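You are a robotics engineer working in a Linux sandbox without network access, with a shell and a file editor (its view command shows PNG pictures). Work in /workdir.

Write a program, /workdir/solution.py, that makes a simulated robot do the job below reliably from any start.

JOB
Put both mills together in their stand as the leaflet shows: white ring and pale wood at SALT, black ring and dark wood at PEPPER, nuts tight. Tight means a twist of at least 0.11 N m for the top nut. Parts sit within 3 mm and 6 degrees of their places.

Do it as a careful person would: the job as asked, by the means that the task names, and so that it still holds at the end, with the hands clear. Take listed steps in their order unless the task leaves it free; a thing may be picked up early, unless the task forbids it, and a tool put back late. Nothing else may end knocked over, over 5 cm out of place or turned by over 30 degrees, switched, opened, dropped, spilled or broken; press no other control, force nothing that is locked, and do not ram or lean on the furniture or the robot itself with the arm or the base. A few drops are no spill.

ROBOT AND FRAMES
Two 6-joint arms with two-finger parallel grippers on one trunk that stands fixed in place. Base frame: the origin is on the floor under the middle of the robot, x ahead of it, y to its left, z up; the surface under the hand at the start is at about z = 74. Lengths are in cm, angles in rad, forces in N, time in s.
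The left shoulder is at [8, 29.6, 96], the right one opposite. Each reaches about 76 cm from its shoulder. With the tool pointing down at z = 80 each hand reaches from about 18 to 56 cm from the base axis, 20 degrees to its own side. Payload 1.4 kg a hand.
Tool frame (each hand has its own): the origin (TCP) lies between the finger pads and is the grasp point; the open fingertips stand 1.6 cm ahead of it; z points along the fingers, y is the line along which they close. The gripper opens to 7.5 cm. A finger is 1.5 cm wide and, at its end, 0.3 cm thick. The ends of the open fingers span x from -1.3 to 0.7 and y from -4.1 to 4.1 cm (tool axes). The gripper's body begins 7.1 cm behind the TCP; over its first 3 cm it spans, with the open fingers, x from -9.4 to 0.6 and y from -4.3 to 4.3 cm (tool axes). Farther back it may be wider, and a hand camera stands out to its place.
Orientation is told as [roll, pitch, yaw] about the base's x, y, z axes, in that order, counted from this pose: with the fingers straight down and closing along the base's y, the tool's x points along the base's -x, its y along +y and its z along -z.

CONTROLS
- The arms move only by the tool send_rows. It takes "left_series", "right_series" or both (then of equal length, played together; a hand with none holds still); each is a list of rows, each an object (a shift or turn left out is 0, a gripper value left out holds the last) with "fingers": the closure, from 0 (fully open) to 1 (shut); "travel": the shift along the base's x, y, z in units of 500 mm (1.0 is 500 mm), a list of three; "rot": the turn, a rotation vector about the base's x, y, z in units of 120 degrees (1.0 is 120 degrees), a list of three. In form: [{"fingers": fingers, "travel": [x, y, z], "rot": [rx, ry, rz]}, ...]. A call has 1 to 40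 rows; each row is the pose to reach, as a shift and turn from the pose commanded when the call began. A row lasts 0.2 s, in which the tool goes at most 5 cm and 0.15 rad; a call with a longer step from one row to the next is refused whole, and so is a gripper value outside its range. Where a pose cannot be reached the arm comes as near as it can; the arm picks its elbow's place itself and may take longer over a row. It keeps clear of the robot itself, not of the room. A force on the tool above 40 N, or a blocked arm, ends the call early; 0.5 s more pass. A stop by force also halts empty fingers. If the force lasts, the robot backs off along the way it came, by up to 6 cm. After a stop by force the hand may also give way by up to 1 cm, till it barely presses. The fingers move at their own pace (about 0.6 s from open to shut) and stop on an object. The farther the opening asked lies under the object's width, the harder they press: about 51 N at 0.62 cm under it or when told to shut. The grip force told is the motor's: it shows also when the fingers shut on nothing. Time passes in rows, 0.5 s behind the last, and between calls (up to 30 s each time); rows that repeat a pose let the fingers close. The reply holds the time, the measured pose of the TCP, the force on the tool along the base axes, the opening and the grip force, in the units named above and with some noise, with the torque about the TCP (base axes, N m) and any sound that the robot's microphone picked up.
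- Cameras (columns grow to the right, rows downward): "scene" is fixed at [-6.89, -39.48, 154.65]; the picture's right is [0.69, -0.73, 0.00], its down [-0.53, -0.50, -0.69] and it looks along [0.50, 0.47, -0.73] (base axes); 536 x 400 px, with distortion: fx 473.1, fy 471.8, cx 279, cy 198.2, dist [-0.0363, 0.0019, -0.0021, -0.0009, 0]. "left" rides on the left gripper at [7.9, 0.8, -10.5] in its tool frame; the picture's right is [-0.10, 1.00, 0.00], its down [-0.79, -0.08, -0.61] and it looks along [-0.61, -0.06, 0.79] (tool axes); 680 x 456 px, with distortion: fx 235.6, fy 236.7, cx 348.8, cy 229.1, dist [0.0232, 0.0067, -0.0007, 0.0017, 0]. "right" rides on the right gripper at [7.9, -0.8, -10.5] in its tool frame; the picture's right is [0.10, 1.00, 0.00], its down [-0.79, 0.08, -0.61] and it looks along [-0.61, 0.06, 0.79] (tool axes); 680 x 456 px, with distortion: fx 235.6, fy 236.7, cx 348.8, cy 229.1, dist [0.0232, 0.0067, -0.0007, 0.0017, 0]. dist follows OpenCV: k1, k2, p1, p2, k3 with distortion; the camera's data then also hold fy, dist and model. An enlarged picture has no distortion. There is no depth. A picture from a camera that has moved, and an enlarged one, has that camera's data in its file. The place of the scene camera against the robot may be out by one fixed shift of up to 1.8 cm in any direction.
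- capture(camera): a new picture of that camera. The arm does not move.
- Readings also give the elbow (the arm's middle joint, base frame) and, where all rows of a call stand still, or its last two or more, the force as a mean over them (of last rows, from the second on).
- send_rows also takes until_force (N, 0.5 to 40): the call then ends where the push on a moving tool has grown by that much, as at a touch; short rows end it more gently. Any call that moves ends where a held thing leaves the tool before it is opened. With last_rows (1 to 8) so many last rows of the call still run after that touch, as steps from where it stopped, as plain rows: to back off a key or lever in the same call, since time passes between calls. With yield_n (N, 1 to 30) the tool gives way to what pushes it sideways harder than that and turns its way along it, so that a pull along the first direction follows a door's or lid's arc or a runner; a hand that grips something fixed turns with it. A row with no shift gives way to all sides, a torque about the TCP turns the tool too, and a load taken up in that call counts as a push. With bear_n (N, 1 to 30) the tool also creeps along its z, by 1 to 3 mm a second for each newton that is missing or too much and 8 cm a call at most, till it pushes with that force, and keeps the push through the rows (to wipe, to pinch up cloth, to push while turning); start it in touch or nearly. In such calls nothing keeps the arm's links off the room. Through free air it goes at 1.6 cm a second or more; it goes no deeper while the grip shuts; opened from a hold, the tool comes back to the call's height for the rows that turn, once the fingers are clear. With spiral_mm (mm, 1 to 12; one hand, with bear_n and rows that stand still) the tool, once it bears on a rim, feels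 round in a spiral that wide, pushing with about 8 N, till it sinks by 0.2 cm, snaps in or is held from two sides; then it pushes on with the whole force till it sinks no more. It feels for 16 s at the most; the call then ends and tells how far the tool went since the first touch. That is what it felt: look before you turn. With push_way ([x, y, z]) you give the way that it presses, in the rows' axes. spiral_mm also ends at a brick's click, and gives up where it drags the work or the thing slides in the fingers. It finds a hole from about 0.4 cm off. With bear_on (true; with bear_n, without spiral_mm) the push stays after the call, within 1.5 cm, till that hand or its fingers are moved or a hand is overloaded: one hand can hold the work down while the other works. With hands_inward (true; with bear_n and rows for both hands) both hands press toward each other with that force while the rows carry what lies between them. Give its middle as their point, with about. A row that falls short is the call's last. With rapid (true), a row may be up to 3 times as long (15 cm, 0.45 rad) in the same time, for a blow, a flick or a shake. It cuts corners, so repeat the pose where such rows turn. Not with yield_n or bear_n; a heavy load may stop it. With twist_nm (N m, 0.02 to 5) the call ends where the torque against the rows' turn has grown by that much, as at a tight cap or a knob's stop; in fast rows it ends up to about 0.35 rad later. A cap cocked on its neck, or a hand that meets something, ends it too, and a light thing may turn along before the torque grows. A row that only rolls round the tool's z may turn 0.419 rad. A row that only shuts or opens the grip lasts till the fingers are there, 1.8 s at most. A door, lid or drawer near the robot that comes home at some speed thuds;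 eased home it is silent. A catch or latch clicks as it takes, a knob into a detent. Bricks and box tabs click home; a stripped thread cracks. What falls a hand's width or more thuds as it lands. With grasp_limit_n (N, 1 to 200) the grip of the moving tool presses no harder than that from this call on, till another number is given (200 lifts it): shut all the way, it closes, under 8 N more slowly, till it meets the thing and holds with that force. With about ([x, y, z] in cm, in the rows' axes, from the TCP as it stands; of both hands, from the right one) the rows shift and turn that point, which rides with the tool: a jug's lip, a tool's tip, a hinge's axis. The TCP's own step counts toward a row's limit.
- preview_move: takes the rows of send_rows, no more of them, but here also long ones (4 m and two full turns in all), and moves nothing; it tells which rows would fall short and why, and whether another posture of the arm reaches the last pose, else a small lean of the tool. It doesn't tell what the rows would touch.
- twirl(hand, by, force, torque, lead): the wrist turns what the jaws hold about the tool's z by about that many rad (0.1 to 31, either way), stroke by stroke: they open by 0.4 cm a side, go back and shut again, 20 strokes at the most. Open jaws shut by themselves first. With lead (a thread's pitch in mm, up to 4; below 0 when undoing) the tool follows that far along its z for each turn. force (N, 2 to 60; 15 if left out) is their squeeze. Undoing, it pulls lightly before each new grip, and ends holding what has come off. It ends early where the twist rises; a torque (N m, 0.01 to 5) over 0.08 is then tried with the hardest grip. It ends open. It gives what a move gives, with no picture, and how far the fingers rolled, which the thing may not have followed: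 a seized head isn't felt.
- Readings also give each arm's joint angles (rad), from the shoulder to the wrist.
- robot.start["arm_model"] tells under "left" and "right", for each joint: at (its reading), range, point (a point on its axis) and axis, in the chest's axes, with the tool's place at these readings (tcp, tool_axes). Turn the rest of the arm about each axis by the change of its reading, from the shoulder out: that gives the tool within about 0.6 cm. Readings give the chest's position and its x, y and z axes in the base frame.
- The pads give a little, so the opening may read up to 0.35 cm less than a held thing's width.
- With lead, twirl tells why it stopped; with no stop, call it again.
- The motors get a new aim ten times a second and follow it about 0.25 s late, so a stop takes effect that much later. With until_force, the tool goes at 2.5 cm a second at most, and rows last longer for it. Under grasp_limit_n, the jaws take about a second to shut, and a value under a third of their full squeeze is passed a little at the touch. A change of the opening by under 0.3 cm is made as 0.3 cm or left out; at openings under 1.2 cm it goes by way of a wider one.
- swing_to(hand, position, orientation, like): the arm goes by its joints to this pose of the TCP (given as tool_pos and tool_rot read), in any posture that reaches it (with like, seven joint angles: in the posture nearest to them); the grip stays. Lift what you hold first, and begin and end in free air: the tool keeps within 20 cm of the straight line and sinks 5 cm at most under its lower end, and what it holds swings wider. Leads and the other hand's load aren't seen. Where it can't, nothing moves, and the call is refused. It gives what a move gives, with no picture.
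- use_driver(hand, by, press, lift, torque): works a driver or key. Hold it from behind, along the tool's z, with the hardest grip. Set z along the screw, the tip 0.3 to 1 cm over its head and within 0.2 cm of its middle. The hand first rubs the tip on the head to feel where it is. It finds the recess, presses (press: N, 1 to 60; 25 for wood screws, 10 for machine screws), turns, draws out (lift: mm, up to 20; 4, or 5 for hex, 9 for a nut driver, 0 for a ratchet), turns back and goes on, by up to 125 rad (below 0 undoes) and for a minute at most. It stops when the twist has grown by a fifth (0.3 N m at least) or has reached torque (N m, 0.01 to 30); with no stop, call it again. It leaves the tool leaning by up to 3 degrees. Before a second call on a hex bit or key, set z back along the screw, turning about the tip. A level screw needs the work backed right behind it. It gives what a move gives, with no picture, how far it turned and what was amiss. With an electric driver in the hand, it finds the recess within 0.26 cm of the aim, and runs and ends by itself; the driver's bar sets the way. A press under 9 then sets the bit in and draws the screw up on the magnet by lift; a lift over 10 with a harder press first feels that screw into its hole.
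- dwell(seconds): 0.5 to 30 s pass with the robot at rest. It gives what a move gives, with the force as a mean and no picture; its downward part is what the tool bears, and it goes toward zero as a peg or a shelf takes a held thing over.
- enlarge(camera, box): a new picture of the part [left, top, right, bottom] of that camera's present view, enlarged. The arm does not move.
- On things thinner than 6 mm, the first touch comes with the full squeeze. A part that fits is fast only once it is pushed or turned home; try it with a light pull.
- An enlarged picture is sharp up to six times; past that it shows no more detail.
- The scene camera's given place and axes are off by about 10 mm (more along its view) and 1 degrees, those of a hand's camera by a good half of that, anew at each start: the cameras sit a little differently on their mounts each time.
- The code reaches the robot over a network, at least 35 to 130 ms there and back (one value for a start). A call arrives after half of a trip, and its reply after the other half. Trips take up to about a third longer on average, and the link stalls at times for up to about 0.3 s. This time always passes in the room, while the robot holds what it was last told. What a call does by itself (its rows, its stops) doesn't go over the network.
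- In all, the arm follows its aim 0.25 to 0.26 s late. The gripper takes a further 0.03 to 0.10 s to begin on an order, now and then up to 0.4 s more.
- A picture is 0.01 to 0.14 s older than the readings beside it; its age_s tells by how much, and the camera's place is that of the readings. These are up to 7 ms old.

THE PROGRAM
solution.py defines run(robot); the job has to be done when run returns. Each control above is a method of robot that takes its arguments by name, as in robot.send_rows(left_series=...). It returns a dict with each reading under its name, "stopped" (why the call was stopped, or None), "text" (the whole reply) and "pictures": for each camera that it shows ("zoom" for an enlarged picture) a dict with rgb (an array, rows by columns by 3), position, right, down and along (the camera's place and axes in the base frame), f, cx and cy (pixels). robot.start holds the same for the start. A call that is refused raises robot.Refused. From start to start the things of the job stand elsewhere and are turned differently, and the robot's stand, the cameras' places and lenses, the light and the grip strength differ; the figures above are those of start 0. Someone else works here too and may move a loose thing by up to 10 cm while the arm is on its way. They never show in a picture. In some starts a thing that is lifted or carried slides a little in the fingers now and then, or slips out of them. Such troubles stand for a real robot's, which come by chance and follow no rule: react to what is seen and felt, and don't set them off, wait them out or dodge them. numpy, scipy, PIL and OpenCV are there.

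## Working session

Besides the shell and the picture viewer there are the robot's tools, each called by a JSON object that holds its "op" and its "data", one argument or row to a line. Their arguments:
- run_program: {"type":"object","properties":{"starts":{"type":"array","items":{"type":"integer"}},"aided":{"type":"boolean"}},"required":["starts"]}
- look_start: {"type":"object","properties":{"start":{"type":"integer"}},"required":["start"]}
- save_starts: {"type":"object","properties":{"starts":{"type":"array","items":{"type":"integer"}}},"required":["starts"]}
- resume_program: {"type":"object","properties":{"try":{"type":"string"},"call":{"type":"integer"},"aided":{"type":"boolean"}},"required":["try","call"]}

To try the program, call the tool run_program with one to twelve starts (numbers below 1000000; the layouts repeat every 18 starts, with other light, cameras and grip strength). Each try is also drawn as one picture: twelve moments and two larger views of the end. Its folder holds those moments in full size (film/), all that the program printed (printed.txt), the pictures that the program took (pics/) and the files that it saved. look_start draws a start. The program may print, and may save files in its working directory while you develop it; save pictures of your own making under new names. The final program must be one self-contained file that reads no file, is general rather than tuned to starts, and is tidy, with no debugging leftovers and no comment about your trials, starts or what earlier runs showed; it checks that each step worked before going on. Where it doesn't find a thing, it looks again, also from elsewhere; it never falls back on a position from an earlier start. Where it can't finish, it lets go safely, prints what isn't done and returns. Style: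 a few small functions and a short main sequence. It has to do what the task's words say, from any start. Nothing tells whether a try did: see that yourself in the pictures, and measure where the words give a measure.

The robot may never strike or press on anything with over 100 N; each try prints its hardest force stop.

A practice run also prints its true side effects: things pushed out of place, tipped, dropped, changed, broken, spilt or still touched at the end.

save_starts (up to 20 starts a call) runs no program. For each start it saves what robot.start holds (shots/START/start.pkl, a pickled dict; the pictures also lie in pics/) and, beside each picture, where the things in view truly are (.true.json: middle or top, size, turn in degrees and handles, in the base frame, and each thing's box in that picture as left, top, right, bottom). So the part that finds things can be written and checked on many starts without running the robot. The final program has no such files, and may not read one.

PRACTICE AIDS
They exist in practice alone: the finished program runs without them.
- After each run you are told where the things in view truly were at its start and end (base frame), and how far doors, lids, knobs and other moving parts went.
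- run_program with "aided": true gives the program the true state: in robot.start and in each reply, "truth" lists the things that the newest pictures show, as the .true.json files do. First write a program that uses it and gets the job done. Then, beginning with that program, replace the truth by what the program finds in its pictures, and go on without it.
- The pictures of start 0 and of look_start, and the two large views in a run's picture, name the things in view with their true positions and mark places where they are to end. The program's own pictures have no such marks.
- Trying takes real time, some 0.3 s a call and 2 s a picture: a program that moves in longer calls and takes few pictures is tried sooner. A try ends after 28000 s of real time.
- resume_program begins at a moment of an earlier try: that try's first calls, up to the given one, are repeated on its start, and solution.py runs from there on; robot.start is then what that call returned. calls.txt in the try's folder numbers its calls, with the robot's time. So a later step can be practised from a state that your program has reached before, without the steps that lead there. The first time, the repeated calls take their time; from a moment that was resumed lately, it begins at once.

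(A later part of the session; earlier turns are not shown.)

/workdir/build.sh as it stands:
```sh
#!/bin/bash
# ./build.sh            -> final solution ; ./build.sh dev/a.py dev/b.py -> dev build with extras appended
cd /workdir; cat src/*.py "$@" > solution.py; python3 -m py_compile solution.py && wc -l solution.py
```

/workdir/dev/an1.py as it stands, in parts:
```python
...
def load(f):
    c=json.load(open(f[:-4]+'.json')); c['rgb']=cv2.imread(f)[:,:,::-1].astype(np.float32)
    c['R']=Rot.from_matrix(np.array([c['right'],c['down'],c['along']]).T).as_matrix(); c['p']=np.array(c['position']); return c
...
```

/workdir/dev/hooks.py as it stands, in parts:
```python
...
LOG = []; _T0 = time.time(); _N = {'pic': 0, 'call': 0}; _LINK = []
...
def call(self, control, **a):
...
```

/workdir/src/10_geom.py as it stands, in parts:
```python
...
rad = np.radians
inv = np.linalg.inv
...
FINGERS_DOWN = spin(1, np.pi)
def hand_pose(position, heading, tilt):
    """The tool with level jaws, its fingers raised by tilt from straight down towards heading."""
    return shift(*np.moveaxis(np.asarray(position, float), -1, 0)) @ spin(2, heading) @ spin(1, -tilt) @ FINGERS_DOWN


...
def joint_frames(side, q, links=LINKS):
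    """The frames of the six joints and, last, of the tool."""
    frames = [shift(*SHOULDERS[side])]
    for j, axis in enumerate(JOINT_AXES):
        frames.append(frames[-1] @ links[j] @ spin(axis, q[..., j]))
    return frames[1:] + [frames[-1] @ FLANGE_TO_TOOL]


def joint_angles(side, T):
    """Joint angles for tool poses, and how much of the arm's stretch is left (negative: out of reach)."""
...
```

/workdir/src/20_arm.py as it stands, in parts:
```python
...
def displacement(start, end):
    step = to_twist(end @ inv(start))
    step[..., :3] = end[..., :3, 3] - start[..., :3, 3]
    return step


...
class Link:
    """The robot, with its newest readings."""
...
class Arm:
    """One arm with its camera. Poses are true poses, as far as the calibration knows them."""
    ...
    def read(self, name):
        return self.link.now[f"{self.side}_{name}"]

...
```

```bash
cd /workdir && cat dev/e6.py dev/e7.py dev/fake.py
```

```text
def polar(side, heading, reach, z, aim, tilt):
    s = 1 if side == 'left' else -1
    h = s * rad(heading)
    return hand_pose([6 + reach * np.cos(h), 30 * s + reach * np.sin(h), z], h + s * rad(aim), rad(tilt))
@guarded
def run(robot):
    link = Link(robot); _LINK.append(link); arms = [Arm(link, s) for s in ('left', 'right')]
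    st = truth('stand')[0]
    sky = Obstacles([], [block(shift(50, 0, 74), (80, 100, 16))], [])
    def go(arm, T):
        if not travel(arm, T, hand_balls(7.5), sky): dbg('no way', T[:3, 3])
    for arm in arms: go(arm, polar(arm.side, 40, 30, 99, 0, 5))
    for arm in arms:
        go(arm, polar(arm.side, 0, 34, 98, 0, 0))
        measure_mount(arm); dbg(arm.side, 'mount', to_twist(arm.mount @ inv(arm.given_mount)), arm.mount[:3, 3] - arm.given_mount[:3, 3])
        arm.open_to(0)
        for heading, reach, z, tilt in ((-40, 32, 100, 0), (-32, 48, 101, 20), (0, 48, 101, 20), (5, 28, 100, -4), (32, 48, 101, 20), (50, 28, 100, -4)):
            go(arm, polar(arm.side, heading, reach, z, 0, tilt))
            for box in ([20, 0, 390, 248], [300, 0, 670, 248]):
                View(link.call('enlarge', camera=arm.side, box=box)['pictures']['zoom'], arm.pose @ arm.mount, arm); LOG[-1]['tag'] = 'survey'
        go(arm, polar(arm.side, 40, 30, 99, 0, 5))
    cal = Calibration(arms, [*st['centre'][:2], rad(st['yaw'])]); cal.deviation[:3] = [.03, .03, .005]; cal.cov = spread(cal.deviation)
    for arm in arms:
        for T in calibration_poses(arm, cal.stand()[:3, 3], 12):
            go(arm, T); before = arm.pose; ok = cal.observe(arm)
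            d = displacement(before, arm.pose); f = [e for e in LOG if e['kind'] == 'fit'][-1]
            dbg(arm.side, ok, 'q %.2f vis %.2f' % (f['quality'], f['visible']), 'innov mm', to_twist(inv(before) @ f['pose'] @ inv(cal.stand()) @ arm.pose)[:3] * 10, d[:3] * 10, np.degrees(d[3:]))
        dbg(arm.errors[:3], np.degrees(arm.errors[3:16]), arm.errors[16:19], np.degrees(arm.errors[19:]))
        go(arm, polar(arm.side, 40, 30, 99, 0, 5))
    LOG.append(dict(kind='cal', x=cal.x, cov=cal.cov, sights=cal.sights, mounts={a.side: (a.mount, a.given_mount) for a in arms}))
def polar(side, heading, reach, z, aim, tilt):
    s = 1 if side == 'left' else -1
    h = s * rad(heading)
    return hand_pose([6 + reach * np.cos(h), 30 * s + reach * np.sin(h), z], h + s * rad(aim), rad(tilt))
def tr_of(word, near):
    c = truth(word)
    if not c: return None
    t = min(c, key=lambda t: norm(np.array(t['centre'][:2]) - near[:2]))
    return t
def tshow(part, tag, arm=None):
    t = tr_of(part.kind.name, part.foot if arm is None or arm.held is None else arm.pose[:3, 3])
    s = f"{tag:12s} {part.kind.name} truth {t['centre']} z {t['foot_top_z']} yaw {t['yaw']} tilt {t['tilt']}" if t else tag + ' not seen'
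    if arm: s += f" | tcp {arm.pose[:3,3]} F {arm.read('ft_force')} T {arm.read('ft_torque')} w {arm.width} g {arm.read('gripper_force')}"
    dbg(s); return t
class W:
    def __init__(s, robot):
        s.link = link = Link(robot); _LINK.append(link); s.arms = [Arm(link, h) for h in ('left', 'right')]; s.parts = []; s.cal = None
    def other(s, arm): return s.arms[arm is s.arms[0]]
    def obstacles(s, arm, without=(), other=True):
        o = s.other(arm); T = o.pose
        balls = np.vstack([arm_balls(o.side, joint_angles(o.side, T)[0]), placed_balls(T, np.array([[0, 0, -1, 4.5], [-4.4, 0, -8, 7.5], [-4.4, 0, -16, 4.5], [7, 0, -11.4, 3.5]]))]) if other else []
        blocks = [BEAM, block(shift(100, 0, 74), (20, 100, 27)), block(s.cal.stand() @ shift(z=-1), (11.2, 5.2, 1))] if s.parts else [block(shift(50, 0, 74), (80, 100, 16))]
        return Obstacles([p for q in s.parts if q not in without for p in q.posts()], blocks, balls)
    def go(s, arm, T, without=()):
        balls = hand_balls(arm.width)
        if arm.held: balls = np.vstack([balls, placed_balls(arm.grip_pose, arm.held.kind.balls[1:])]); without = [*without, arm.held]
        ok = travel(arm, T, balls, s.obstacles(arm, without))
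        if not ok: dbg('no way', T[:3, 3]); raise RuntimeError('no way')
    def park(s, arm): s.go(arm, polar(arm.side, 45, 30, 101, 0, 8))
def observer_pose(w, arm, P, heading, avoid):
    lo = np.random.default_rng(0).uniform([-np.pi, 20, 0.05, -0.25, -0.45], [np.pi, 42, 0.6, 0.25, -0.1], (3000, 5))
    az, dist, el, dy, dz = lo.T
    eye = P - dist[:, None] * np.c_[np.cos(az) * np.cos(el), np.sin(az) * np.cos(el), -np.sin(el)]
    T = hand_pose(eye, az + dy, np.pi / 2 - el - rad(37.5) - dz) @ shift(*-arm.mount[:3, 3])
    q, room = joint_room(arm, T); k = room > 1; T, q, az, dist, el, eye = T[k], q[k], az[k], dist[k], el[k], eye[k]
    score = -((abs(wrap(az - heading)) - rad(90)) / 0.5) ** 2 - dist / 15 - (el / 0.4) ** 2
    o = np.argsort(-score)[:150]
    gap = clearance(arm, T[o], hand_balls(7.5), avoid, q[o])
    sight = np.concatenate([P + (eye[o] - P)[:, None] * np.linspace(0.3, 1, 12)[:, None], np.zeros((len(o), 12, 1))], -1)
    i = o[np.argmax(score[o] + np.minimum(gap - 5, 0) * 3 + np.minimum(avoid.distance(sight) - 1.5, 0))]
    dbg('observer', T[i, :3, 3], 'angle', np.degrees(wrap(az[i] - heading)), 'dist', dist[i], 'el', np.degrees(el[i]))
    return T[i]
def tag(name, **k): [e for e in LOG if e['kind'] == 'view'][-1].update(tag=name, **k)
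def setup(robot):
    w = W(robot); st = truth('stand')[0]; seen = {}
    def note():
        for t in truth(''):
            if t['name'].split()[-1] in [k.name for k in KINDS]: seen[(t['name'].split()[-1], round(t['centre'][0]), round(t['centre'][1]))] = t
    note()
    for arm in w.arms: w.park(arm)
    for arm in w.arms:
        w.go(arm, polar(arm.side, 0, 40, 98, 0, 10)); measure_mount(arm); arm.look(); note(); w.park(arm)
    w.cal = cal = Calibration(w.arms, [*st['centre'][:2], rad(st['yaw'])]); cal.deviation[:3] = [.03, .03, .005]; cal.cov = spread(cal.deviation)
    for arm in w.arms:
        for T in calibration_poses(arm, cal.stand()[:3, 3], 8): w.go(arm, T); cal.observe(arm); note()
        w.park(arm)
    K = {k.name: k for k in KINDS}
    w.parts = [Part(K[n], None, shift(*t['centre'][:2], TABLE) @ spin(2, rad(t['yaw']))) for (n, _, _), t in seen.items()]
    dbg(len(w.parts), 'parts'); return w
def choose(w, kind, socket):
    best = (0, None)
    for part in w.parts:
        if part.kind is not kind or part.socket is not None: continue
        for arm in w.arms:
            mill = [p for p in w.parts if p.socket is not None]
            for k, tilt in enumerate(kind.tilts):
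                hp = bearing(arm, part.foot) + HEADINGS; hs = bearing(arm, socket) + HEADINGS
                a = ease(arm, kind, tilt, [part.foot + 2 * UP, part.foot], w.obstacles(arm, [part], False), hp)
                low = max(kind.seat, TIP + 0.6 - 6.3 / np.cos(tilt) - kind.grip_height - 0.7) if kind.name == 'ring' else kind.seat
                feet = [np.r_[socket[:2], z] for z in np.linspace(kind.entry + 1.5, low, 4)]
                if kind.name == 'spindle':
                    hs = hp + w.cal.x[2] - np.arctan2(part.pose[1, 0], part.pose[0, 0]); hs = bearing(arm, socket) + wrap(hs - bearing(arm, socket), np.pi / 2)
                b = ease(arm, kind, tilt, feet, w.obstacles(arm, [part, *mill], False), hs)
                i, j = (a.argmax(), b.argmax()) if kind.name != 'spindle' else [np.argmax(np.minimum(a, b))] * 2
                sc = min(a[i], b[j]) - 0.1 * k
                if sc > best[0]: best = (sc, (part, arm, tilt, hp[i], hs[j], low))
    return best[1]
def pick(w, part, arm, tilt, heading):
    kind = part.kind; arm.open_to(kind.opening)
    w.go(arm, kind.grasp(part.foot, heading, tilt) @ shift(z=-BACK_OFF))
    v = arm.look(part.foot + kind.shape.middle, kind.shape.height + 4); tag('pre', part=kind.name, at=part.pose)
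    f = Fit(v, kind.shape, part.pose, spread(.3, .3, .07, [.003] * 3), [(Fingers(v.width), v.tool)])
    t = tshow(part, 'pre'); dbg('   fit', f.pose[:3, 3], f.quality)
    if kind.name == 'spindle': arm.look(part.foot + UP * 1.2, 5); tag('foot', part=kind.name, at=part.pose)
    if norm(np.array(t['centre'][:2]) - part.foot[:2]) > 1:
        dbg('MOVED'); part.pose = shift(*t['centre'][:2], TABLE) @ spin(2, rad(t['yaw'])); return False
    G = kind.grasp(part.foot, heading, tilt)
    arm.move(G @ shift(z=-0.6) , within=0.15); arm.move(G, within=0.1)
    v = arm.look(part.foot + kind.shape.middle, kind.shape.height + 3); tag('at', part=kind.name, at=part.pose)
    tshow(part, 'at', arm); arm.grip(kind.force); tshow(part, 'gripped', arm)
    arm.held = part; g = inv(arm.pose) @ part.pose
    c = carry(g, np.array([UP * kind.grip_height]))[0]; arm.grip_pose = shift(0, -c[1], 0) @ g
    arm.move(displaced(arm.pose, np.r_[0, 0, 2.5, 0, 0, 0]))
    inhand(arm, 'lifted'); return True
def inhand(arm, name):
    kind = arm.held.kind; H = arm.pose @ arm.grip_pose
    v = arm.look(carry(H, kind.shape.middle[None])[0], kind.shape.height + 2); tag(name, part=kind.name, at=H)
    f = Fit(v, kind.shape, H, spread(.1, .1, .1, .02, .02, .001), [(Fingers(v.width), v.tool)])
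    tshow(arm.held, name, arm); dbg('   expected', carry(H, kind.shape.middle[None])[0], 'fit', carry(f.pose, kind.shape.middle[None])[0], 'axis', np.degrees(f.pose[:2, 2]), round(f.quality, 2))
    return f
def place(w, part, arm, tilt, heading, low, socket):
    kind = part.kind; mill = [p for p in w.parts if p.socket is not None]; o = w.other(arm)
    def aim(z, xy=socket[:2]):
        T = kind.grasp(np.r_[xy, z], heading, tilt); H = T @ arm.grip_pose
        return displaced(T, np.r_[np.r_[xy, z] - H[:3, 3], 0, 0, 0])
    w.go(arm, aim(kind.entry + 2.0))
    P = np.r_[socket[:2], kind.entry + 0.4]
    w.go(o, observer_pose(w, o, P, heading, w.obstacles(o, [part])))
    arm.move(aim(kind.entry + 0.6), within=0.06)
    inhand(arm, 'hover'); arm.look(P, 6); tag('own', part=kind.name, at=arm.pose @ arm.grip_pose)
    o.look(P, 8 if kind.name != 'barrel' else 14); tag('obs', part=kind.name, at=arm.pose @ arm.grip_pose, worker=(arm.pose, arm.width))
    for m in mill: tshow(m, '   mill')
    xy = socket[:2].copy()
    for attempt in range(5):
        arm.move(aim(kind.entry - 0.45, xy), step=0.3); t = tshow(part, 'entered', arm)
        o.look(P, 8); tag('obs_in', part=kind.name, at=arm.pose @ arm.grip_pose, worker=(arm.pose, arm.width))
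        if t['foot_top_z'][0] < kind.entry - 0.2 or kind.name == 'nut': break
        arm.move(aim(kind.entry + 0.5, xy)); t = tshow(part, 'again', arm)
        sp = np.array(tr_of('spindle', socket)['centre'][:2]) if mill else socket[:2]
        xy += np.clip(sp - t['centre'][:2], -.2, .2) * 0.7 + np.random.default_rng(attempt).normal(0, .04, 2); arm.move(aim(kind.entry + 0.5, xy), within=0.05)
    if kind.name == 'nut': return aim, xy
    if low < kind.entry - 2: arm.move(aim(low + 0.8, xy), step=1.0); tshow(part, 'near', arm)
    arm.move(aim(low - (0.4 if kind.name != 'ring' else 0), xy), step=0.3, until_force=12); tshow(part, 'down', arm)
    arm.open_to(kind.opening); t = tshow(part, 'released', arm); arm.held = None
    part.socket = 0; part.pose = shift(*socket[:2], t['foot_top_z'][0])
    arm.move(arm.pose @ shift(z=-BACK_OFF)); tshow(part, 'left', arm)
    for m in mill: tshow(m, '   mill')
    arm.look(part.foot + UP * 1.5, 9); tag('seated', part=kind.name, at=part.pose)
    o.look(part.foot + UP * 1.5, 9); tag('seated_obs', part=kind.name, at=part.pose)
    w.park(o); w.park(arm)
def turn_about(arm, P, angle, dz=0, **k):
    n = int(abs(angle) / 0.12) + 1; T = arm.pose
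    return arm.follow([shift(*P) @ shift(z=dz * s) @ spin(2, angle * s) @ shift(*-P) @ T for s in np.linspace(0, 1, n + 1)[1:]], **k)
@guarded
def run(robot):
    w = setup(robot); S = w.cal.stand()
    socket = min(carry(S, STAND.SOCKETS), key=lambda p: min(norm((p - a)[:2]) for a in SHOULDERS.values())); dbg('socket', socket)
    for kind in KINDS:
        for _ in range(3):
            c = choose(w, kind, socket)
            if c is None: dbg('no plan', kind.name); return
            part, arm, tilt, hp, hs, low = c; dbg('PLAN', kind.name, arm.side, part.foot, np.degrees([tilt, hp, hs]), low)
            if pick(w, part, arm, tilt, hp): break
        r = place(w, part, arm, tilt, hs, low, socket); save_log()
    aim, xy = r; P = np.r_[xy, 90]; o = w.other(arm); dbg('CALL', _N['call'])
    half = rad(35)
    turn_about(arm, P, -half); tshow(part, 'turned', arm)
    for k in range(24):
        arm.open_to(3.4); t = tshow(part, 'open', arm)
        if k % 6 == 0: o.look(P, 8); tag('screw', part='nut'); arm.look(P + UP, 6); tag('screw_own', part='nut')
        if t['foot_top_z'][0] < 85: break
        z = t['foot_top_z'][0]; G = kind.grasp(np.r_[t['centre'][:2], z], hs + half, tilt)
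        turn_about(arm, P, 2 * half); arm.move(G, within=0.1); arm.grip(12)
        turn_about(arm, P, -2 * half, -0.15); tshow(part, f'stroke {k}', arm)
    arm.open_to(4); arm.move(arm.pose @ shift(z=-BACK_OFF)); arm.held = None
    for m in w.parts:
        if m.socket is not None: tshow(m, '   mill')
"""Kinematic stand-in for the robot: checks that a program runs (no physics, blank pictures)."""
import pickle,json,numpy as np,sys,os
from scipy.spatial.transform import Rotation as Rot
class Fake:
    class Refused(Exception): pass
    def __init__(s,n):
        s.start=pickle.load(open(f'/workdir/shots/{n}/start.pkl','rb')); s.start['truth']=json.load(open(f'/workdir/shots/{n}/pics/000_scene.true.json'))['things']
        s.r={k:v for k,v in s.start.items() if k!='pictures'}
    def send_rows(s,left_series=None,right_series=None,**k):
        for h,rows in (('left',left_series),('right',right_series)):
            if not rows: continue
            assert len(rows)<=40
            t=np.array([[0]*3]+[r['travel'] for r in rows])*50; w=Rot.from_rotvec(np.array([[0]*3]+[r['rot'] for r in rows])*np.radians(120))
            assert np.linalg.norm(np.diff(t,axis=0),axis=1).max()<5 and (w[1:]*w[:-1].inv()).magnitude().max()<0.15
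            s.r[h+'_tool_pos']=list(s.r[h+'_tool_pos']+t[-1]); s.r[h+'_tool_rot']=list((w[-1]*Rot.from_euler('xyz',s.r[h+'_tool_rot'])).as_euler('xyz'))
            if 'fingers' in rows[-1]: s.r[h+'_width']=7.5*(1-rows[-1]['fingers'])
            s.r['clock']+=0.2*len(rows)+.5
        return dict(s.r,pictures={})
    def enlarge(s,camera,box):
        p=dict(s.start['pictures'][camera]); z=680/(box[2]-box[0]); p.update(f=p['f']*z,cx=(p['cx']-box[0])*z,cy=(p['cy']-box[1])*z)
        return dict(s.r,pictures={'zoom':p})
    def dwell(s,seconds): return dict(s.r,pictures={})
os.makedirs('/workdir/tmp/fake',exist_ok=True); os.chdir('/workdir/tmp/fake')
g={}; exec(compile(open('/workdir/solution.py').read(),'solution.py','exec'),g); g['run'](Fake(int(sys.argv[1])))
```

```bash
cd /workdir && for s in 0 2 8; do echo == $s; cut -c1-230 runs/010_start$s/log.txt | head -24; done
```

```text
== 0
[  54 p 24   95.0] 10 parts
[  54 p 24   95.0] socket [52.79 23.12 76.  ]
[  54 p 24   95.0] PLAN spindle left [65.5 23.5 74. ] [ 40.   -21.23   3.81] 75.1
[  57 p 25  100.6] pre          spindle truth [65.5, 23.5, 81.6] z [74.0, 89.2] yaw -20.0 tilt 0
[  57 p 25  100.6]    fit [65.4  23.6  73.93] 0.8312293
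[  68 p 27  108.2] at           spindle truth [65.5, 23.5, 81.6] z [74.0, 89.2] yaw -20.0 tilt 0 | tcp [64.93 23.64 83.05] F [1.3, 0.2, -0.3] T [-0.03, 0.09, 0.0] w 3.02 g 0.2
[  69 p 27  110.7] gripped      spindle truth [65.5, 23.4, 81.6] z [74.0, 89.2] yaw -20.0 tilt 0 | tcp [64.94 23.62 83.06] F [0.7, -0.2, -0.3] T [0.0, -0.01, -0.03] w 0.5 g 31.1
[  71 p 28  111.8] lifted       spindle truth [65.0, 23.4, 82.6] z [74.9, 90.2] yaw -20.0 tilt 2 | tcp [64.47 23.56 84.09] F [4.5, -0.6, -2.3] T [0.01, -0.03, -0.01] w 0.5 g 30.5
[  71 p 28  111.8]    expected [64.96 23.36 82.61] fit [65.09 23.28 82.42] axis [ 2.33 -0.48] 0.79
[  72 p 28  114.5] observer [55.52  5.12 83.48] angle 89.36913467729258 dist 31.046627891718682 el 8.276174727906318
[  79 p 29  125.1] hover        spindle truth [52.8, 22.9, 84.2] z [76.6, 91.8] yaw 5.0 tilt 1 | tcp [52.18 22.95 85.62] F [-2.4, 0.8, -0.1] T [-0.03, -0.05, 0.0] w 0.5 g 30.5
[  79 p 29  125.1]    expected [52.76 22.99 84.17] fit [52.93 22.98 83.99] axis [ 0.56 -0.09] 0.73
[  82 p 31  126.7] entered      spindle truth [53.2, 22.9, 83.8] z [76.1, 91.4] yaw 5.0 tilt 1 | tcp [52.53 22.97 85.21] F [-0.1, -0.2, 1.0] T [0.02, 0.0, -0.03] w 0.5 g 30.5
[  84 p 32  127.5] again        spindle truth [53.0, 23.0, 83.6] z [76.0, 91.2] yaw 5.0 tilt 1 | tcp [52.35 23.04 85.05] F [0.2, -0.4, 0.2] T [-0.02, -0.07, -0.07] w 0.5 g 30.3
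[  90 p 32  132.7] entered      spindle truth [53.0, 23.2, 84.3] z [76.6, 91.9] yaw 5.0 tilt 2 | tcp [52.3  23.15 85.68] F [-0.9, -0.3, 0.7] T [0.03, 0.04, -0.01] w 0.5 g 30.8
[  92 p 33  133.9] again        spindle truth [52.7, 23.2, 84.0] z [76.3, 91.6] yaw 5.0 tilt 1 | tcp [52.   23.12 85.4 ] F [-5.6, 0.8, 0.3] T [0.02, -0.04, -0.05] w 0.5 g 30.8
[  98 p 33  139.1] entered      spindle truth [53.1, 23.0, 83.6] z [76.0, 91.3] yaw 5.0 tilt 1 | tcp [52.41 22.95 85.04] F [-0.9, -0.3, 0.0] T [0.01, 0.09, -0.01] w 0.5 g 30.8
[ 100 p 34  139.9] again        spindle truth [53.0, 23.0, 83.6] z [76.0, 91.3] yaw 5.0 tilt 1 | tcp [52.33 22.97 85.09] F [2.2, -0.7, 0.5] T [0.01, 0.04, 0.01] w 0.5 g 30.3
[ 106 p 34  145.1] entered      spindle truth [53.2, 23.1, 84.5] z [76.8, 92.2] yaw 5.0 tilt 2 | tcp [52.57 23.16 85.9 ] F [1.5, 0.0, 1.1] T [-0.02, 0.06, -0.01] w 0.5 g 30.9
[ 108 p 35  145.9] again        spindle truth [52.7, 23.1, 84.1] z [76.5, 91.8] yaw 5.0 tilt 1 | tcp [52.09 23.2  85.57] F [1.1, -0.3, -0.4] T [0.02, 0.04, 0.02] w 0.5 g 30.7
[ 114 p 35  151.0] entered      spindle truth [52.8, 23.0, 83.8] z [76.1, 91.4] yaw 5.0 tilt 1 | tcp [52.18 23.04 85.21] F [0.0, 0.1, 1.9] T [0.01, 0.06, 0.02] w 0.5 g 30.8
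[ 116 p 36  151.8] again        spindle truth [52.7, 23.0, 83.7] z [76.1, 91.3] yaw 5.0 tilt 1 | tcp [52.05 23.06 85.16] F [0.2, -0.9, -0.8] T [0.04, -0.04, 0.01] w 0.5 g 30.9
[ 122 p 36  157.3] down         spindle truth [53.2, 23.1, 83.8] z [76.1, 91.5] yaw 6.0 tilt 2 | tcp [52.51 23.26 85.23] F [-0.8, -0.8, 1.1] T [-0.02, 0.05, -0.01] w 0.5 g 30.0
[ 123 p 36  158.4] released     spindle truth [51.4, 23.1, 83.2] z [75.4, 91.0] yaw 2.0 tilt 16 | tcp [52.61 23.2  85.16] F [-1.2, 0.1, 1.3] T [0.0, 0.06, 0.03] w 3.0 g 0.1
== 2
[  54 p 24  107.5] 10 parts
[  54 p 24  107.5] socket [34.08  7.69 76.  ]
[  54 p 24  107.5] PLAN spindle right [ 58.8 -20.   74. ] [40.   10.72 52.75] 75.1
[  57 p 25  113.2] pre          spindle truth [58.8, -20.0, 81.6] z [74.0, 89.2] yaw -55.0 tilt 0
[  57 p 25  113.2]    fit [ 58.98 -20.24  73.87] 0.85151
[  64 p 27  117.8] at           spindle truth [58.8, -20.0, 81.6] z [74.0, 89.2] yaw -55.0 tilt 0 | tcp [ 58.46 -20.01  83.57] F [-4.1, -0.7, 0.6] T [0.03, -0.04, -0.03] w 2.97 g 0.1
[  65 p 27  120.0] gripped      spindle truth [58.8, -19.9, 81.6] z [74.0, 89.2] yaw -55.0 tilt 0 | tcp [ 58.5  -20.06  83.58] F [-3.1, -0.5, 0.4] T [-0.02, -0.04, 0.01] w 0.51 g 29.0
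[  67 p 28  121.0] lifted       spindle truth [58.2, -20.0, 82.0] z [74.3, 89.7] yaw -55.0 tilt 2 | tcp [ 57.96 -20.16  84.07] F [-0.3, -0.4, -2.8] T [0.02, -0.07, 0.02] w 0.51 g 29.4
[  67 p 28  121.0]    expected [ 58.18 -20.12  82.08] fit [ 58.38 -20.08  81.97] axis [3.2  0.89] 0.78
[  68 p 28  125.3] observer [28.52 15.09 81.67] angle -118.45065070791368 dist 22.042477896434363 el 12.576250701324636
[  75 p 29  134.6] hover        spindle truth [34.1, 7.6, 84.1] z [76.4, 91.7] yaw -13.0 tilt 0 | tcp [33.91  7.41 86.01] F [1.1, 0.2, -1.1] T [0.02, -0.02, -0.01] w 0.51 g 28.9
[  75 p 29  134.6]    expected [34.1   7.64 84.02] fit [34.24  7.82 83.9 ] axis [0.15 0.89] 0.76
[  78 p 31  136.1] entered      spindle truth [34.0, 7.7, 83.9] z [76.3, 91.5] yaw -13.0 tilt 1 | tcp [33.83  7.49 85.81] F [0.5, -0.4, 0.6] T [-0.07, -0.01, 0.01] w 0.51 g 29.2
[  80 p 32  136.9] again        spindle truth [34.0, 7.7, 83.9] z [76.3, 91.5] yaw -13.0 tilt 1 | tcp [33.83  7.49 85.82] F [-0.3, -0.6, -0.7] T [0.01, 0.04, -0.03] w 0.51 g 29.2
[  86 p 32  142.1] entered      spindle truth [34.2, 7.6, 83.7] z [76.1, 91.3] yaw -13.0 tilt 0 | tcp [34.05  7.33 85.61] F [0.7, -0.2, 0.2] T [0.0, 0.02, 0.04] w 0.51 g 28.8
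[  88 p 33  143.0] again        spindle truth [34.1, 7.4, 83.6] z [76.0, 91.2] yaw -13.0 tilt 0 | tcp [33.89  7.19 85.52] F [-0.3, -1.9, -1.2] T [0.03, 0.0, 0.01] w 0.51 g 29.1
[  94 p 33  148.1] entered      spindle truth [34.1, 7.9, 83.6] z [76.0, 91.2] yaw -13.0 tilt 1 | tcp [33.94  7.61 85.52] F [1.3, 0.5, 1.9] T [-0.08, 0.08, 0.01] w 0.51 g 29.0
[  96 p 34  149.0] again        spindle truth [34.0, 7.8, 83.5] z [75.9, 91.1] yaw -13.0 tilt 0 | tcp [33.76  7.53 85.5 ] F [-1.3, -1.4, -1.2] T [0.07, -0.08, -0.02] w 0.51 g 29.3
[ 102 p 34  154.1] entered      spindle truth [34.4, 7.8, 84.1] z [76.4, 91.7] yaw -13.0 tilt 1 | tcp [34.26  7.52 85.99] F [1.0, 0.5, 0.5] T [0.0, 0.01, -0.01] w 0.51 g 29.2
[ 104 p 35  155.0] again        spindle truth [34.1, 7.5, 83.8] z [76.2, 91.4] yaw -13.0 tilt 0 | tcp [33.95  7.28 85.77] F [-1.4, -2.4, -0.5] T [0.01, 0.0, -0.05] w 0.51 g 28.7
[ 110 p 35  160.1] entered      spindle truth [34.4, 8.0, 83.6] z [76.0, 91.2] yaw -13.0 tilt 1 | tcp [34.2   7.72 85.52] F [0.0, 1.1, 2.1] T [-0.1, 0.1, 0.01] w 0.51 g 29.1
[ 112 p 36  160.9] again        spindle truth [34.4, 8.0, 83.6] z [76.0, 91.2] yaw -13.0 tilt 1 | tcp [34.18  7.72 85.55] F [0.4, -0.3, 0.1] T [0.07, -0.05, 0.0] w 0.51 g 28.9
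[ 117 p 36  165.9] down         spindle truth [34.4, 7.9, 83.7] z [76.0, 91.3] yaw -13.0 tilt 2 | tcp [34.17  7.62 85.56] F [0.5, 0.6, 0.5] T [-0.04, 0.0, 0.0] w 0.51 g 29.0
[ 118 p 36  167.1] released     spindle truth [34.5, 8.1, 83.6] z [76.0, 91.2] yaw -13.0 tilt 0 | tcp [34.25  7.71 85.54] F [0.4, 0.2, -0.2] T [-0.05, 0.01, -0.02] w 3.0 g 0.0
== 8
[  54 p 24   99.3] 10 parts
[  54 p 24   99.3] socket [50.01  6.45 76.  ]
[  54 p 24   99.3] PLAN spindle left [49.3 18.1 74. ] [ 40.   -15.37 -27.26] 75.1
[  57 p 25  105.4] pre          spindle truth [49.3, 18.1, 81.6] z [74.0, 89.2] yaw 61.0 tilt 0
[  57 p 25  105.4]    fit [49.41 18.16 73.93] 0.83482003
[  61 p 27  108.1] at           spindle truth [49.3, 18.1, 81.6] z [74.0, 89.2] yaw 61.0 tilt 0 | tcp [48.98 18.25 83.6 ] F [-1.8, 0.9, 0.8] T [0.05, 0.08, 0.02] w 3.01 g 0.1
[  62 p 27  110.5] gripped      spindle truth [49.3, 18.1, 81.6] z [74.0, 89.2] yaw 60.0 tilt 0 | tcp [49.06 18.18 83.63] F [-1.5, 1.3, 0.2] T [-0.01, 0.04, 0.0] w 0.51 g 33.2
[  64 p 28  111.5] lifted       spindle truth [49.0, 18.2, 82.8] z [75.2, 90.5] yaw 60.0 tilt 1 | tcp [48.89 18.24 84.96] F [-0.5, 0.0, -2.4] T [-0.01, -0.06, 0.02] w 0.51 g 33.0
[  64 p 28  111.5]    expected [49.1  18.19 82.92] fit [49.45 18.07 82.73] axis [ 3.   -1.07] 0.75
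[  65 p 28  114.6] observer [44.21 -4.65 82.68] angle 98.69808916319413 dist 25.19884618968827 el 8.24762812084041
[  70 p 29  123.7] hover        spindle truth [50.1, 6.4, 84.1] z [76.4, 91.7] yaw 49.0 tilt 0 | tcp [49.85  6.57 86.13] F [0.7, 0.3, 0.5] T [-0.01, 0.02, -0.04] w 0.51 g 32.8
[  70 p 29  123.7]    expected [50.07  6.45 84.1 ] fit [50.38  6.26 83.87] axis [ 1.34 -0.8 ] 0.77
[  73 p 31  125.6] entered      spindle truth [49.9, 6.4, 83.3] z [75.7, 90.9] yaw 49.0 tilt 0 | tcp [49.71  6.58 85.36] F [1.7, -1.2, 0.3] T [0.0, 0.04, 0.05] w 0.51 g 33.0
[  75 p 32  127.2] down         spindle truth [50.0, 6.3, 82.8] z [75.2, 90.4] yaw 49.0 tilt 0 | tcp [49.82  6.51 84.79] F [-0.5, 0.5, 4.6] T [0.05, 0.25, 0.0] w 0.51 g 32.9
[  76 p 32  128.5] released     spindle truth [50.0, 6.4, 82.8] z [75.2, 90.4] yaw 49.0 tilt 0 | tcp [49.93  6.44 84.85] F [0.4, 0.4, 0.5] T [0.04, 0.1, -0.03] w 3.01 g 0.1
[  77 p 32  129.9] left         spindle truth [50.0, 6.4, 82.8] z [75.2, 90.4] yaw 49.0 tilt 0 | tcp [46.77  7.99 87.83] F [2.9, -2.2, -0.3] T [-0.03, -0.04, 0.0] w 3.01 g 0.1
[  81 p 34  141.0] PLAN ring left [35.4 -3.1 74. ] [ 45.   -48.39 -28.15] 80.09045455704948
[  84 p 35  148.7] pre          ring truth [35.4, -3.1, 74.8] z [74.0, 75.6] yaw -97.0 tilt 0
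[  84 p 35  148.7]    fit [35.62 -3.32 73.85] 0.6051624
[  88 p 36  152.1] at           ring truth [35.4, -3.1, 74.8] z [74.0, 75.6] yaw -97.0 tilt 0 | tcp [34.89 -2.56 76.07] F [-1.5, 1.2, 1.8] T [0.01, 0.0, -0.03] w 6.21 g 0.0
[  89 p 36  155.2] gripped      ring truth [35.3, -3.2, 74.8] z [74.0, 75.6] yaw -96.0 tilt 0 | tcp [34.86 -2.55 75.94] F [-0.3, 1.5, 0.9] T [-0.03, -0.01, 0.0] w 3.65 g 15.0
[  91 p 37  156.3] lifted       ring truth [35.0, -2.9, 76.3] z [75.5, 77.2] yaw -96.0 tilt 1 | tcp [34.58 -2.25 77.57] F [0.7, -1.0, -2.8] T [-0.04, -0.01, 0.01] w 3.65 g 15.0
[  91 p 37  156.3]    expected [35.08 -2.81 76.41] fit [35.24 -3.01 76.33] axis [ 1.16 -1.41] 0.88
[  92 p 37  160.1] observer [39.61 -5.91 95.5 ] angle 89.96200147842062 dist 28.16206051530401 el 4.315553019995703
```

```bash
cd /workdir && python3 - <<'E'
import pickle
L=pickle.load(open('runs/010_start5/log.pkl','rb'))
c=[e for e in L if e['kind']=='call']
print(c[70]['control'],c[70]['opts']); print(c[70]['now']['text']); print([k for k in c[70]['now']])
for e in c:
    if e['now']['stopped']: print(e['n'],e['opts'],e['now']['text'][:400]); break
E
head -30 runs/010_start5/calls.txt | cut -c1-250; ls runs/010_start5
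```

```text
send_rows {}
clock: 130.0
left_tool_pos: [34.35, 17.68, 83.15]
left_tool_rot: [-0.078, -1.017, -0.525]
left_ft_force: [2.2, -0.1, -2.9]
left_ft_torque: [-0.03, -0.03, 0.07]
left_width: 4.0
left_gripper_force: 0.1
left_joint angles: [0.274, 0.017, 0.0, 2.918, -0.787, 1.279, -0.136]
left_elbow: [8.39, 29.3, 122.4]
right_tool_pos: [41.7, 7.48, 90.12]
right_tool_rot: [-0.115, -0.752, 1.341]
right_ft_force: [-0.5, 0.0, 0.7]
right_ft_torque: [-0.05, -0.01, 0.0]
right_width: 0.5
right_gripper_force: 30.6
right_joint angles: [0.754, 0.522, 0.0, 1.616, 0.288, 1.286, -0.435]
right_elbow: [17.1, -19.6, 118.9]
left joints allow a turn about the tool's z of: [1.396, -2.269]
chest position: [0.02, -0.01, 96.0]
chest axes: [[1.0, 0.0, 0.0], [0.0, 1.0, 0.0], [0.0, 0.0, 1.0]]
['stopped', 'text', 'clock', 'left_tool_pos', 'left_tool_rot', 'left_ft_force', 'left_ft_torque', 'left_width', 'left_gripper_force', 'left_joint angles', 'left_elbow', 'right_tool_pos', 'right_tool_rot', 'right_ft_force', 'right_ft_torque', 'right_width', 'right_gripper_force', 'right_joint angles', 'right_elbow', "left joints allow a turn about the tool's z of", 'chest position', 'chest axes', 'truth']
287 {'until_force': 12} clock: 375.3
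left_tool_pos: [43.24, 4.53, 91.67]
left_tool_rot: [-0.068, -0.864, -0.511]
left_ft_force: [-0.3, -0.3, -0.4]
left_ft_torque: [-0.04, -0.08, 0.02]
left_width: 5.09
left_gripper_force: 16.4
left_joint angles: [0.593, 0.194, 0.0, 2.082, -0.002, 1.566, 0.054]
left_elbow: [11.9, 26.0, 121.9]
right_tool_pos: [30.42, -4.83, 95.54]
right_tool_rot: [-0.246, -1.099, 1.572]
right_ft_force: [-0.
1 3.0 s send_rows
2 6.1 s send_rows
3 9.0 s send_rows
4 10.4 s send_rows
5 10.5 s enlarge
6 12.0 s send_rows
7 12.1 s enlarge
8 13.4 s send_rows
9 13.5 s enlarge
10 13.7 s enlarge
11 16.6 s send_rows
12 19.4 s send_rows
13 20.9 s send_rows
14 21.0 s enlarge
15 22.4 s send_rows
16 22.6 s enlarge
17 23.9 s send_rows
18 24.0 s enlarge
19 24.2 s enlarge
20 27.0 s send_rows
21 30.7 s send_rows
22 30.8 s enlarge
23 34.6 s send_rows
24 34.7 s enlarge
25 41.5 s send_rows
26 41.7 s enlarge
27 45.9 s send_rows
28 46.0 s enlarge
29 50.3 s send_rows
30 50.4 s enlarge
calls.txt
film
film.png
log.pkl
log.txt
pics
printed.txt
solution.py
```

```bash
cd /workdir && cat > dev/e8.py <<'E'
@guarded
def run(robot):
    link = Link(robot); _LINK.append(link); arms = [Arm(link, s) for s in ('left', 'right')]
    rng = np.random.default_rng(0); cmd = {}
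    def rec(tag):
        LOG.append(dict(kind='rec', tag=tag, t=link.now['clock'], cmd={a.side: cmd[a.side].copy() for a in arms}, read={a.side: a.reading for a in arms},
                        F={a.side: a.read('ft_force') + a.read('ft_torque') for a in arms}, q={a.side: a.read('joint angles') for a in arms}))
    def to(qs, n, tag, hold=0):
        series = {}
        for a in arms:
            q0 = joint_angles(a.side, cmd[a.side])[0]
            P = joint_frames(a.side, q0 + np.r_[np.linspace(0, 1, n + 1)[1:], np.ones(hold)][:, None] * (qs[a.side] - q0))[-1]
            series[a.side + '_series'] = [dict(travel=(s[:3] / 50).tolist(), rot=(s[3:] / rad(120)).tolist()) for s in displacement(cmd[a.side], P)]
            cmd[a.side] = P[-1]
        link.call('send_rows', **series); rec(tag)
    for pi, (reach, z, tilt) in enumerate(((32, 99, 30), (52, 99, 45))):
        for a in arms:
            s = 1 if a.side == 'left' else -1
            T = hand_pose([6 + reach, 30 * s, z], -0.3 * s, rad(tilt)); cmd[a.side] = T
            link.call('swing_to', hand=a.side, position=T[:3, 3].tolist(), orientation=Rotation.from_matrix((T @ inv(FINGERS_DOWN))[:3, :3]).as_euler('xyz').tolist())
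        rec(f'{pi} swing'); q0 = {a.side: joint_angles(a.side, cmd[a.side])[0] for a in arms}
        sg = np.array([1, 1, -1, -1, 1, 1])
        for v in np.r_[np.arange(1, 11), np.arange(9, -11, -1), np.arange(-9, 1)] * 0.005:
            to({k: q + sg * v for k, q in q0.items()}, 1, f'{pi} ramp')
        for _ in range(3): link.call('dwell', seconds=3); rec(f'{pi} dwell')
        for k in range(30):
            d = rng.normal(0, 0.025, 6); to({k: q + d for k, q in q0.items()}, int(rng.choice([2, 3, 6])), f'{pi} random')
            if k % 3 == 0: link.call('dwell', seconds=0.6); rec(f'{pi} rest')
E
./build.sh dev/hooks.py dev/e8.py
```

```text
915 solution.py
```

{"op": "run_program", "data": {
  "starts": [0,2,5],
  "aided": true
}}

```text
start 0: the program ran to its end; ended at 190 s after 170 calls; force stops 0; side effects: none; picture: runs/011_start0/film.png
truly, at the start (base frame, cm): mill stand middle [53.9, 17.4, 75.0], turned 95.0 degrees; mill spindle middle [34.2, 9.6, 81.6], turned -161.0 degrees; grinding ring middle [32.5, -3.5, 74.8], turned -136.0 degrees; mill barrel middle [43.7, 49.2, 78.9], turned -53.0 degrees; mill head middle [50.2, 0.6, 76.2], turned -24.0 degrees; mill spindle middle [65.5, 23.5, 81.6], turned -20.0 degrees; grinding ring middle [43.0, 35.9, 74.8], turned -87.0 degrees; mill barrel middle [68.7, 8.8, 78.9], turned 97.0 degrees; mill head middle [37.2, 27.6, 76.2], turned -93.0 degrees; top nut middle [55.3, 39.5, 74.9], turned -169.0 degrees; top nut middle [52.1, -22.0, 74.9], turned 95.0 degrees
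truly, at the end (base frame, cm): mill stand middle [53.9, 17.4, 75.0], turned 95.0 degrees; mill spindle middle [34.2, 9.6, 81.6], turned -161.0 degrees; grinding ring middle [32.5, -3.5, 74.8], turned -136.0 degrees; mill barrel middle [43.7, 49.2, 78.9], turned -53.0 degrees; mill head middle [50.2, 0.6, 76.2], turned -24.0 degrees; mill spindle middle [65.5, 23.5, 81.6], turned -20.0 degrees; grinding ring middle [43.0, 35.9, 74.8], turned -87.0 degrees; mill barrel middle [68.7, 8.8, 78.9], turned 97.0 degrees; mill head middle [37.2, 27.6, 76.2], turned -93.0 degrees; top nut middle [55.3, 39.5, 74.9], turned -169.0 degrees; top nut middle [52.1, -22.0, 74.9], turned 95.0 degrees; mills leaflet middle [83.2, 10.5, 87.3], turned -89.0 degrees

start 2: the program ran to its end; ended at 193 s after 170 calls; force stops 0; side effects: none; picture: runs/011_start2/film.png
truly, at the start (base frame, cm): mill stand middle [39.6, 5.8, 75.0], turned -13.0 degrees; mill spindle middle [68.6, 30.4, 81.6], turned 48.0 degrees; grinding ring middle [38.7, -8.3, 74.8], turned 75.0 degrees; mill barrel middle [40.6, 51.1, 78.9], turned -111.0 degrees; mill head middle [36.0, -19.6, 76.2], turned -55.0 degrees; mill spindle middle [58.8, -20.0, 81.6], turned -55.0 degrees; grinding ring middle [31.6, 18.9, 74.8], turned -82.0 degrees; mill barrel middle [61.7, 9.3, 78.9], turned 132.0 degrees; mill head middle [58.5, 29.7, 76.2], turned 3.0 degrees; top nut middle [71.4, 37.5, 74.9], turned 27.0 degrees; top nut middle [55.7, -29.8, 74.9], turned -151.0 degrees
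truly, at the end (base frame, cm): mill stand middle [39.6, 5.8, 75.0], turned -13.0 degrees; mill spindle middle [68.6, 30.4, 81.6], turned 48.0 degrees; grinding ring middle [38.7, -8.3, 74.8], turned 75.0 degrees; mill barrel middle [40.6, 51.1, 78.9], turned -111.0 degrees; mill head middle [36.0, -19.6, 76.2], turned -55.0 degrees; mill spindle middle [58.8, -20.0, 81.6], turned -55.0 degrees; grinding ring middle [31.6, 18.9, 74.8], turned -82.0 degrees; mill barrel middle [61.7, 9.3, 78.9], turned 132.0 degrees; mill head middle [58.5, 29.7, 76.2], turned 3.0 degrees; top nut middle [71.4, 37.5, 74.9], turned 27.0 degrees; top nut middle [55.7, -29.8, 74.9], turned -151.0 degrees; mills leaflet middle [85.9, 16.8, 87.3], turned -94.0 degrees

start 5: the program ran to its end; ended at 203 s after 170 calls; force stops 0; side effects: none; picture: runs/011_start5/film.png
truly, at the start (base frame, cm): mill stand middle [46.3, 6.1, 75.0], turned 168.0 degrees; mill spindle middle [61.5, -6.2, 81.6], turned -88.0 degrees; grinding ring middle [29.7, -2.9, 74.8], turned -74.0 degrees; mill barrel middle [49.9, 39.6, 78.9], turned -132.0 degrees; mill head middle [64.7, 8.9, 76.2], turned -74.0 degrees; mill spindle middle [64.0, -16.7, 81.6], turned -164.0 degrees; grinding ring middle [29.4, 11.7, 74.8], turned 82.0 degrees; mill barrel middle [49.4, -10.7, 78.9], turned -28.0 degrees; mill head middle [49.7, 29.7, 76.2], turned -33.0 degrees; top nut middle [60.2, 31.9, 74.9], turned 139.0 degrees; top nut middle [47.8, -36.1, 74.9], turned 105.0 degrees
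truly, at the end (base frame, cm): mill stand middle [46.3, 6.1, 75.0], turned 168.0 degrees; mill spindle middle [61.5, -6.2, 81.6], turned -88.0 degrees; grinding ring middle [29.7, -2.9, 74.8], turned -74.0 degrees; mill barrel middle [49.9, 39.6, 78.9], turned -132.0 degrees; mill head middle [64.7, 8.9, 76.2], turned -74.0 degrees; mill spindle middle [64.0, -16.7, 81.6], turned -164.0 degrees; grinding ring middle [29.4, 11.7, 74.8], turned 82.0 degrees; mill barrel middle [49.4, -10.7, 78.9], turned -28.0 degrees; mill head middle [49.7, 29.7, 76.2], turned -33.0 degrees; top nut middle [60.2, 31.9, 74.9], turned 139.0 degrees; top nut middle [47.8, -36.1, 74.9], turned 105.0 degrees; mills leaflet middle [83.8, -2.0, 87.3], turned -85.0 degrees
```

```bash
cd /workdir && cat > dev/an8.py <<'E'
exec(open('/workdir/dev/lib.py').read())
try:
    import matplotlib; matplotlib.use('Agg'); import matplotlib.pyplot as plt
except Exception as e: print('no mpl'); plt=None
for st in (0,2,5):
    R=[e for e in pickle.load(open(f'runs/011_start{st}/log.pkl','rb')) if e['kind']=='rec']
    for side in ('left','right'):
        qc=np.array([joint_angles(side,e['cmd'][side])[0] for e in R]); qm=np.array([joint_angles(side,e['read'][side])[0] for e in R])
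        if st==0 and side=='left':
            for e,a,b in zip(R,qc,qm):
                if e['tag'][0]=='1' and (R is not None): print(e['tag'].ljust(9),'%6.1f'%e['t'],np.round((a-qc[85])*1000).astype(int),np.round((a-b)*1000,1),np.round(e['F'][side][:3],1)) if 'ramp' in e['tag'] or 'dwell' in e['tag'] or 'swing' in e['tag'] else None
E
python3 dev/an8.py
```

```text
no mpl
1 swing     97.2 [-5 -5  5  5 -5 -5] [ 0.9  7.1 -2.5 -5.2 -3.   4.5] [-1.4 -0.9 -0.7]
1 ramp      98.0 [0 0 0 0 0 0] [ 3.5 10.6 -5.7 -8.8 -0.4  7.2] [-6.2 -0.1 -2.3]
1 ramp      98.7 [ 5  5 -5 -5  5  5] [ 3.1 11.6 -9.5 -8.7  4.   5.6] [-4.7 -1.5 -1.6]
1 ramp      99.6 [ 10  10 -10 -10  10  10] [  3.2  15.5 -13.6  -2.7   4.    6.5] [-3.5 -0.7 -0.3]
1 ramp     100.3 [ 15  15 -15 -15  15  15] [  2.6  12.3 -10.1  -8.9   4.1   7.2] [-3.4 -0.1 -0.9]
1 ramp     101.0 [ 20  20 -20 -20  20  20] [ 2.  13.4 -9.4 -1.8  4.1  5.8] [-5.5 -0.8 -2. ]
1 ramp     101.8 [ 25  25 -25 -25  25  25] [ 2.4 13.3 -6.6 -6.5  5.4  7. ] [-4.3 -0.8 -1.8]
1 ramp     102.6 [ 30  30 -30 -30  30  30] [ 3.4  7.3 -0.4 -9.9  3.1  5.4] [-0.1 -0.2  0.3]
1 ramp     103.3 [ 35  35 -35 -35  35  35] [  2.    7.9  -1.2 -10.4   7.    5.6] [-7.8 -1.4 -2.3]
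1 ramp     104.1 [ 40  40 -40 -40  40  40] [  2.3   4.1   3.7 -17.    4.8   7. ] [-3.8 -0.2 -0.8]
1 ramp     104.9 [ 45  45 -45 -45  45  45] [ 0.6 10.7 -4.  -3.4  6.8  6.5] [1.6 0.9 0.5]
1 ramp     105.7 [ 40  40 -40 -40  40  40] [-2.1  2.9  4.4 -1.   1.2 -0.9] [-1.3  0.   0.5]
1 ramp     106.4 [ 35  35 -35 -35  35  35] [-4.5 -1.2  9.4 -2.6 -1.7 -1.6] [-0.1 -0.6 -0.5]
1 ramp     107.2 [ 30  30 -30 -30  30  30] [-2.7 -6.5 13.7 -3.2 -5.  -2.3] [-2.8  0.7 -1.6]
1 ramp     107.9 [ 25  25 -25 -25  25  25] [ -5.5 -10.4  11.3   2.6  -0.3  -5.5] [4.  0.9 0.7]
1 ramp     108.7 [ 20  20 -20 -20  20  20] [ -3.4 -15.4  11.6   0.7  -4.5  -1.7] [5.2 1.5 0.9]
1 ramp     109.4 [ 15  15 -15 -15  15  15] [ -4.5 -14.9  10.2   2.5  -5.7  -2.2] [3.  1.1 1.4]
1 ramp     110.2 [ 10  10 -10 -10  10  10] [ -3.9 -14.    6.6   4.7  -5.2  -1.4] [ 3.4  0.6 -0.1]
1 ramp     110.9 [ 5  5 -5 -5  5  5] [ -2.8 -13.8   3.3  11.1  -7.9  -5.4] [4.  0.5 1.1]
1 ramp     111.7 [0 0 0 0 0 0] [ -2.7 -14.4   3.3  11.1  -7.2  -4.2] [3.1 1.3 0.2]
1 ramp     112.4 [-5 -5  5  5 -5 -5] [ -2.8 -13.9   0.2  16.   -6.2  -2.1] [1.4 0.1 0. ]
1 ramp     113.2 [-10 -10  10  10 -10 -10] [ -3.5 -15.5   2.5   2.9  -5.7  -7.4] [5.4 1.2 0.3]
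1 ramp     113.9 [-15 -15  15  15 -15 -15] [ -4.4 -14.    5.9   0.8  -3.3  -1.8] [-3.8  0.  -2. ]
1 ramp     114.7 [-20 -20  20  20 -20 -20] [ -5.9 -16.6   9.8  -0.4  -2.2  -2.4] [ 3.6 -0.4  0.2]
1 ramp     115.5 [-25 -25  25  25 -25 -25] [ -3.5 -15.9   9.5  -3.6  -6.5  -5.7] [6.4 0.7 1.2]
1 ramp     116.3 [-30 -30  30  30 -30 -30] [ -1.2 -10.4   0.2   1.5  -6.4  -5.7] [3.3 0.5 0.5]
1 ramp     117.2 [-35 -35  35  35 -35 -35] [-1.5 -9.9  1.  -4.8 -7.2 -4.2] [-2.2  0.7 -2. ]
1 ramp     118.1 [-40 -40  40  40 -40 -40] [ -3.5 -13.7   5.1   0.6  -7.8  -5.1] [1.7 0.6 0.5]
1 ramp     118.8 [-45 -45  45  45 -45 -45] [ -3.2 -17.7   9.    2.7  -6.6  -9.5] [ 3.6 -1.1  0.8]
1 ramp     119.6 [-50 -50  50  50 -50 -50] [ -2.7 -14.2   3.8   4.4  -7.1  -1.8] [0.6 0.6 0.3]
1 ramp     120.3 [-55 -55  55  55 -55 -55] [ -6.5 -14.1   0.6   8.9  -1.1  -2.9] [ 4.9 -0.3  1.9]
1 ramp     121.1 [-50 -50  50  50 -50 -50] [-2.2 -9.  -5.6  6.9  1.4  0.6] [3.2 0.6 0.8]
1 ramp     121.8 [-45 -45  45  45 -45 -45] [ -1.   -3.8 -11.8   3.8   7.2   3.7] [-1.8 -0.2 -0.8]
1 ramp     122.6 [-40 -40  40  40 -40 -40] [ 0.1  1.7 -6.1 -1.9  7.4  2.2] [-2.1 -0.3 -1.4]
1 ramp     123.4 [-35 -35  35  35 -35 -35] [ 2.6  5.4 -2.  -5.4  3.1  5. ] [-0.9 -0.4 -0.6]
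1 ramp     124.1 [-30 -30  30  30 -30 -30] [  3.3   5.3   2.5 -14.1   2.7   6.4] [ 0.2  0.5 -1.3]
1 ramp     124.9 [-25 -25  25  25 -25 -25] [ 0.5 11.2 -5.4 -5.5  1.8  5.4] [0.7 0.1 1.5]
1 ramp     125.6 [-20 -20  20  20 -20 -20] [  2.9  10.9  -9.4 -10.4   3.3   6.1] [-3.8 -0.1 -0.1]
1 ramp     126.5 [-15 -15  15  15 -15 -15] [  2.2  13.3 -13.   -1.4   4.7   6.9] [-5.9 -0.1 -1.3]
1 ramp     127.2 [-10 -10  10  10 -10 -10] [ 1.7  4.2 -4.2 -7.5  7.3  8.3] [-5.4 -0.4 -1.9]
1 ramp     128.1 [-5 -5  5  5 -5 -5] [-1.   5.  -3.3 -2.4  8.6  8.7] [ 1.4 -1.1  0.7]
1 dwell    131.6 [-5 -5  5  5 -5 -5] [-0.8  4.2 -2.5 -2.3  8.5  8.5] [-2.7  0.  -1.3]
1 dwell    135.2 [-5 -5  5  5 -5 -5] [-1.   3.7 -1.9 -2.5  8.6  8.6] [-1.7  0.3 -0.4]
1 dwell    138.7 [-5 -5  5  5 -5 -5] [-0.8  3.6 -1.8 -2.1  7.1  7. ] [-1.3  0.4 -0.7]
```

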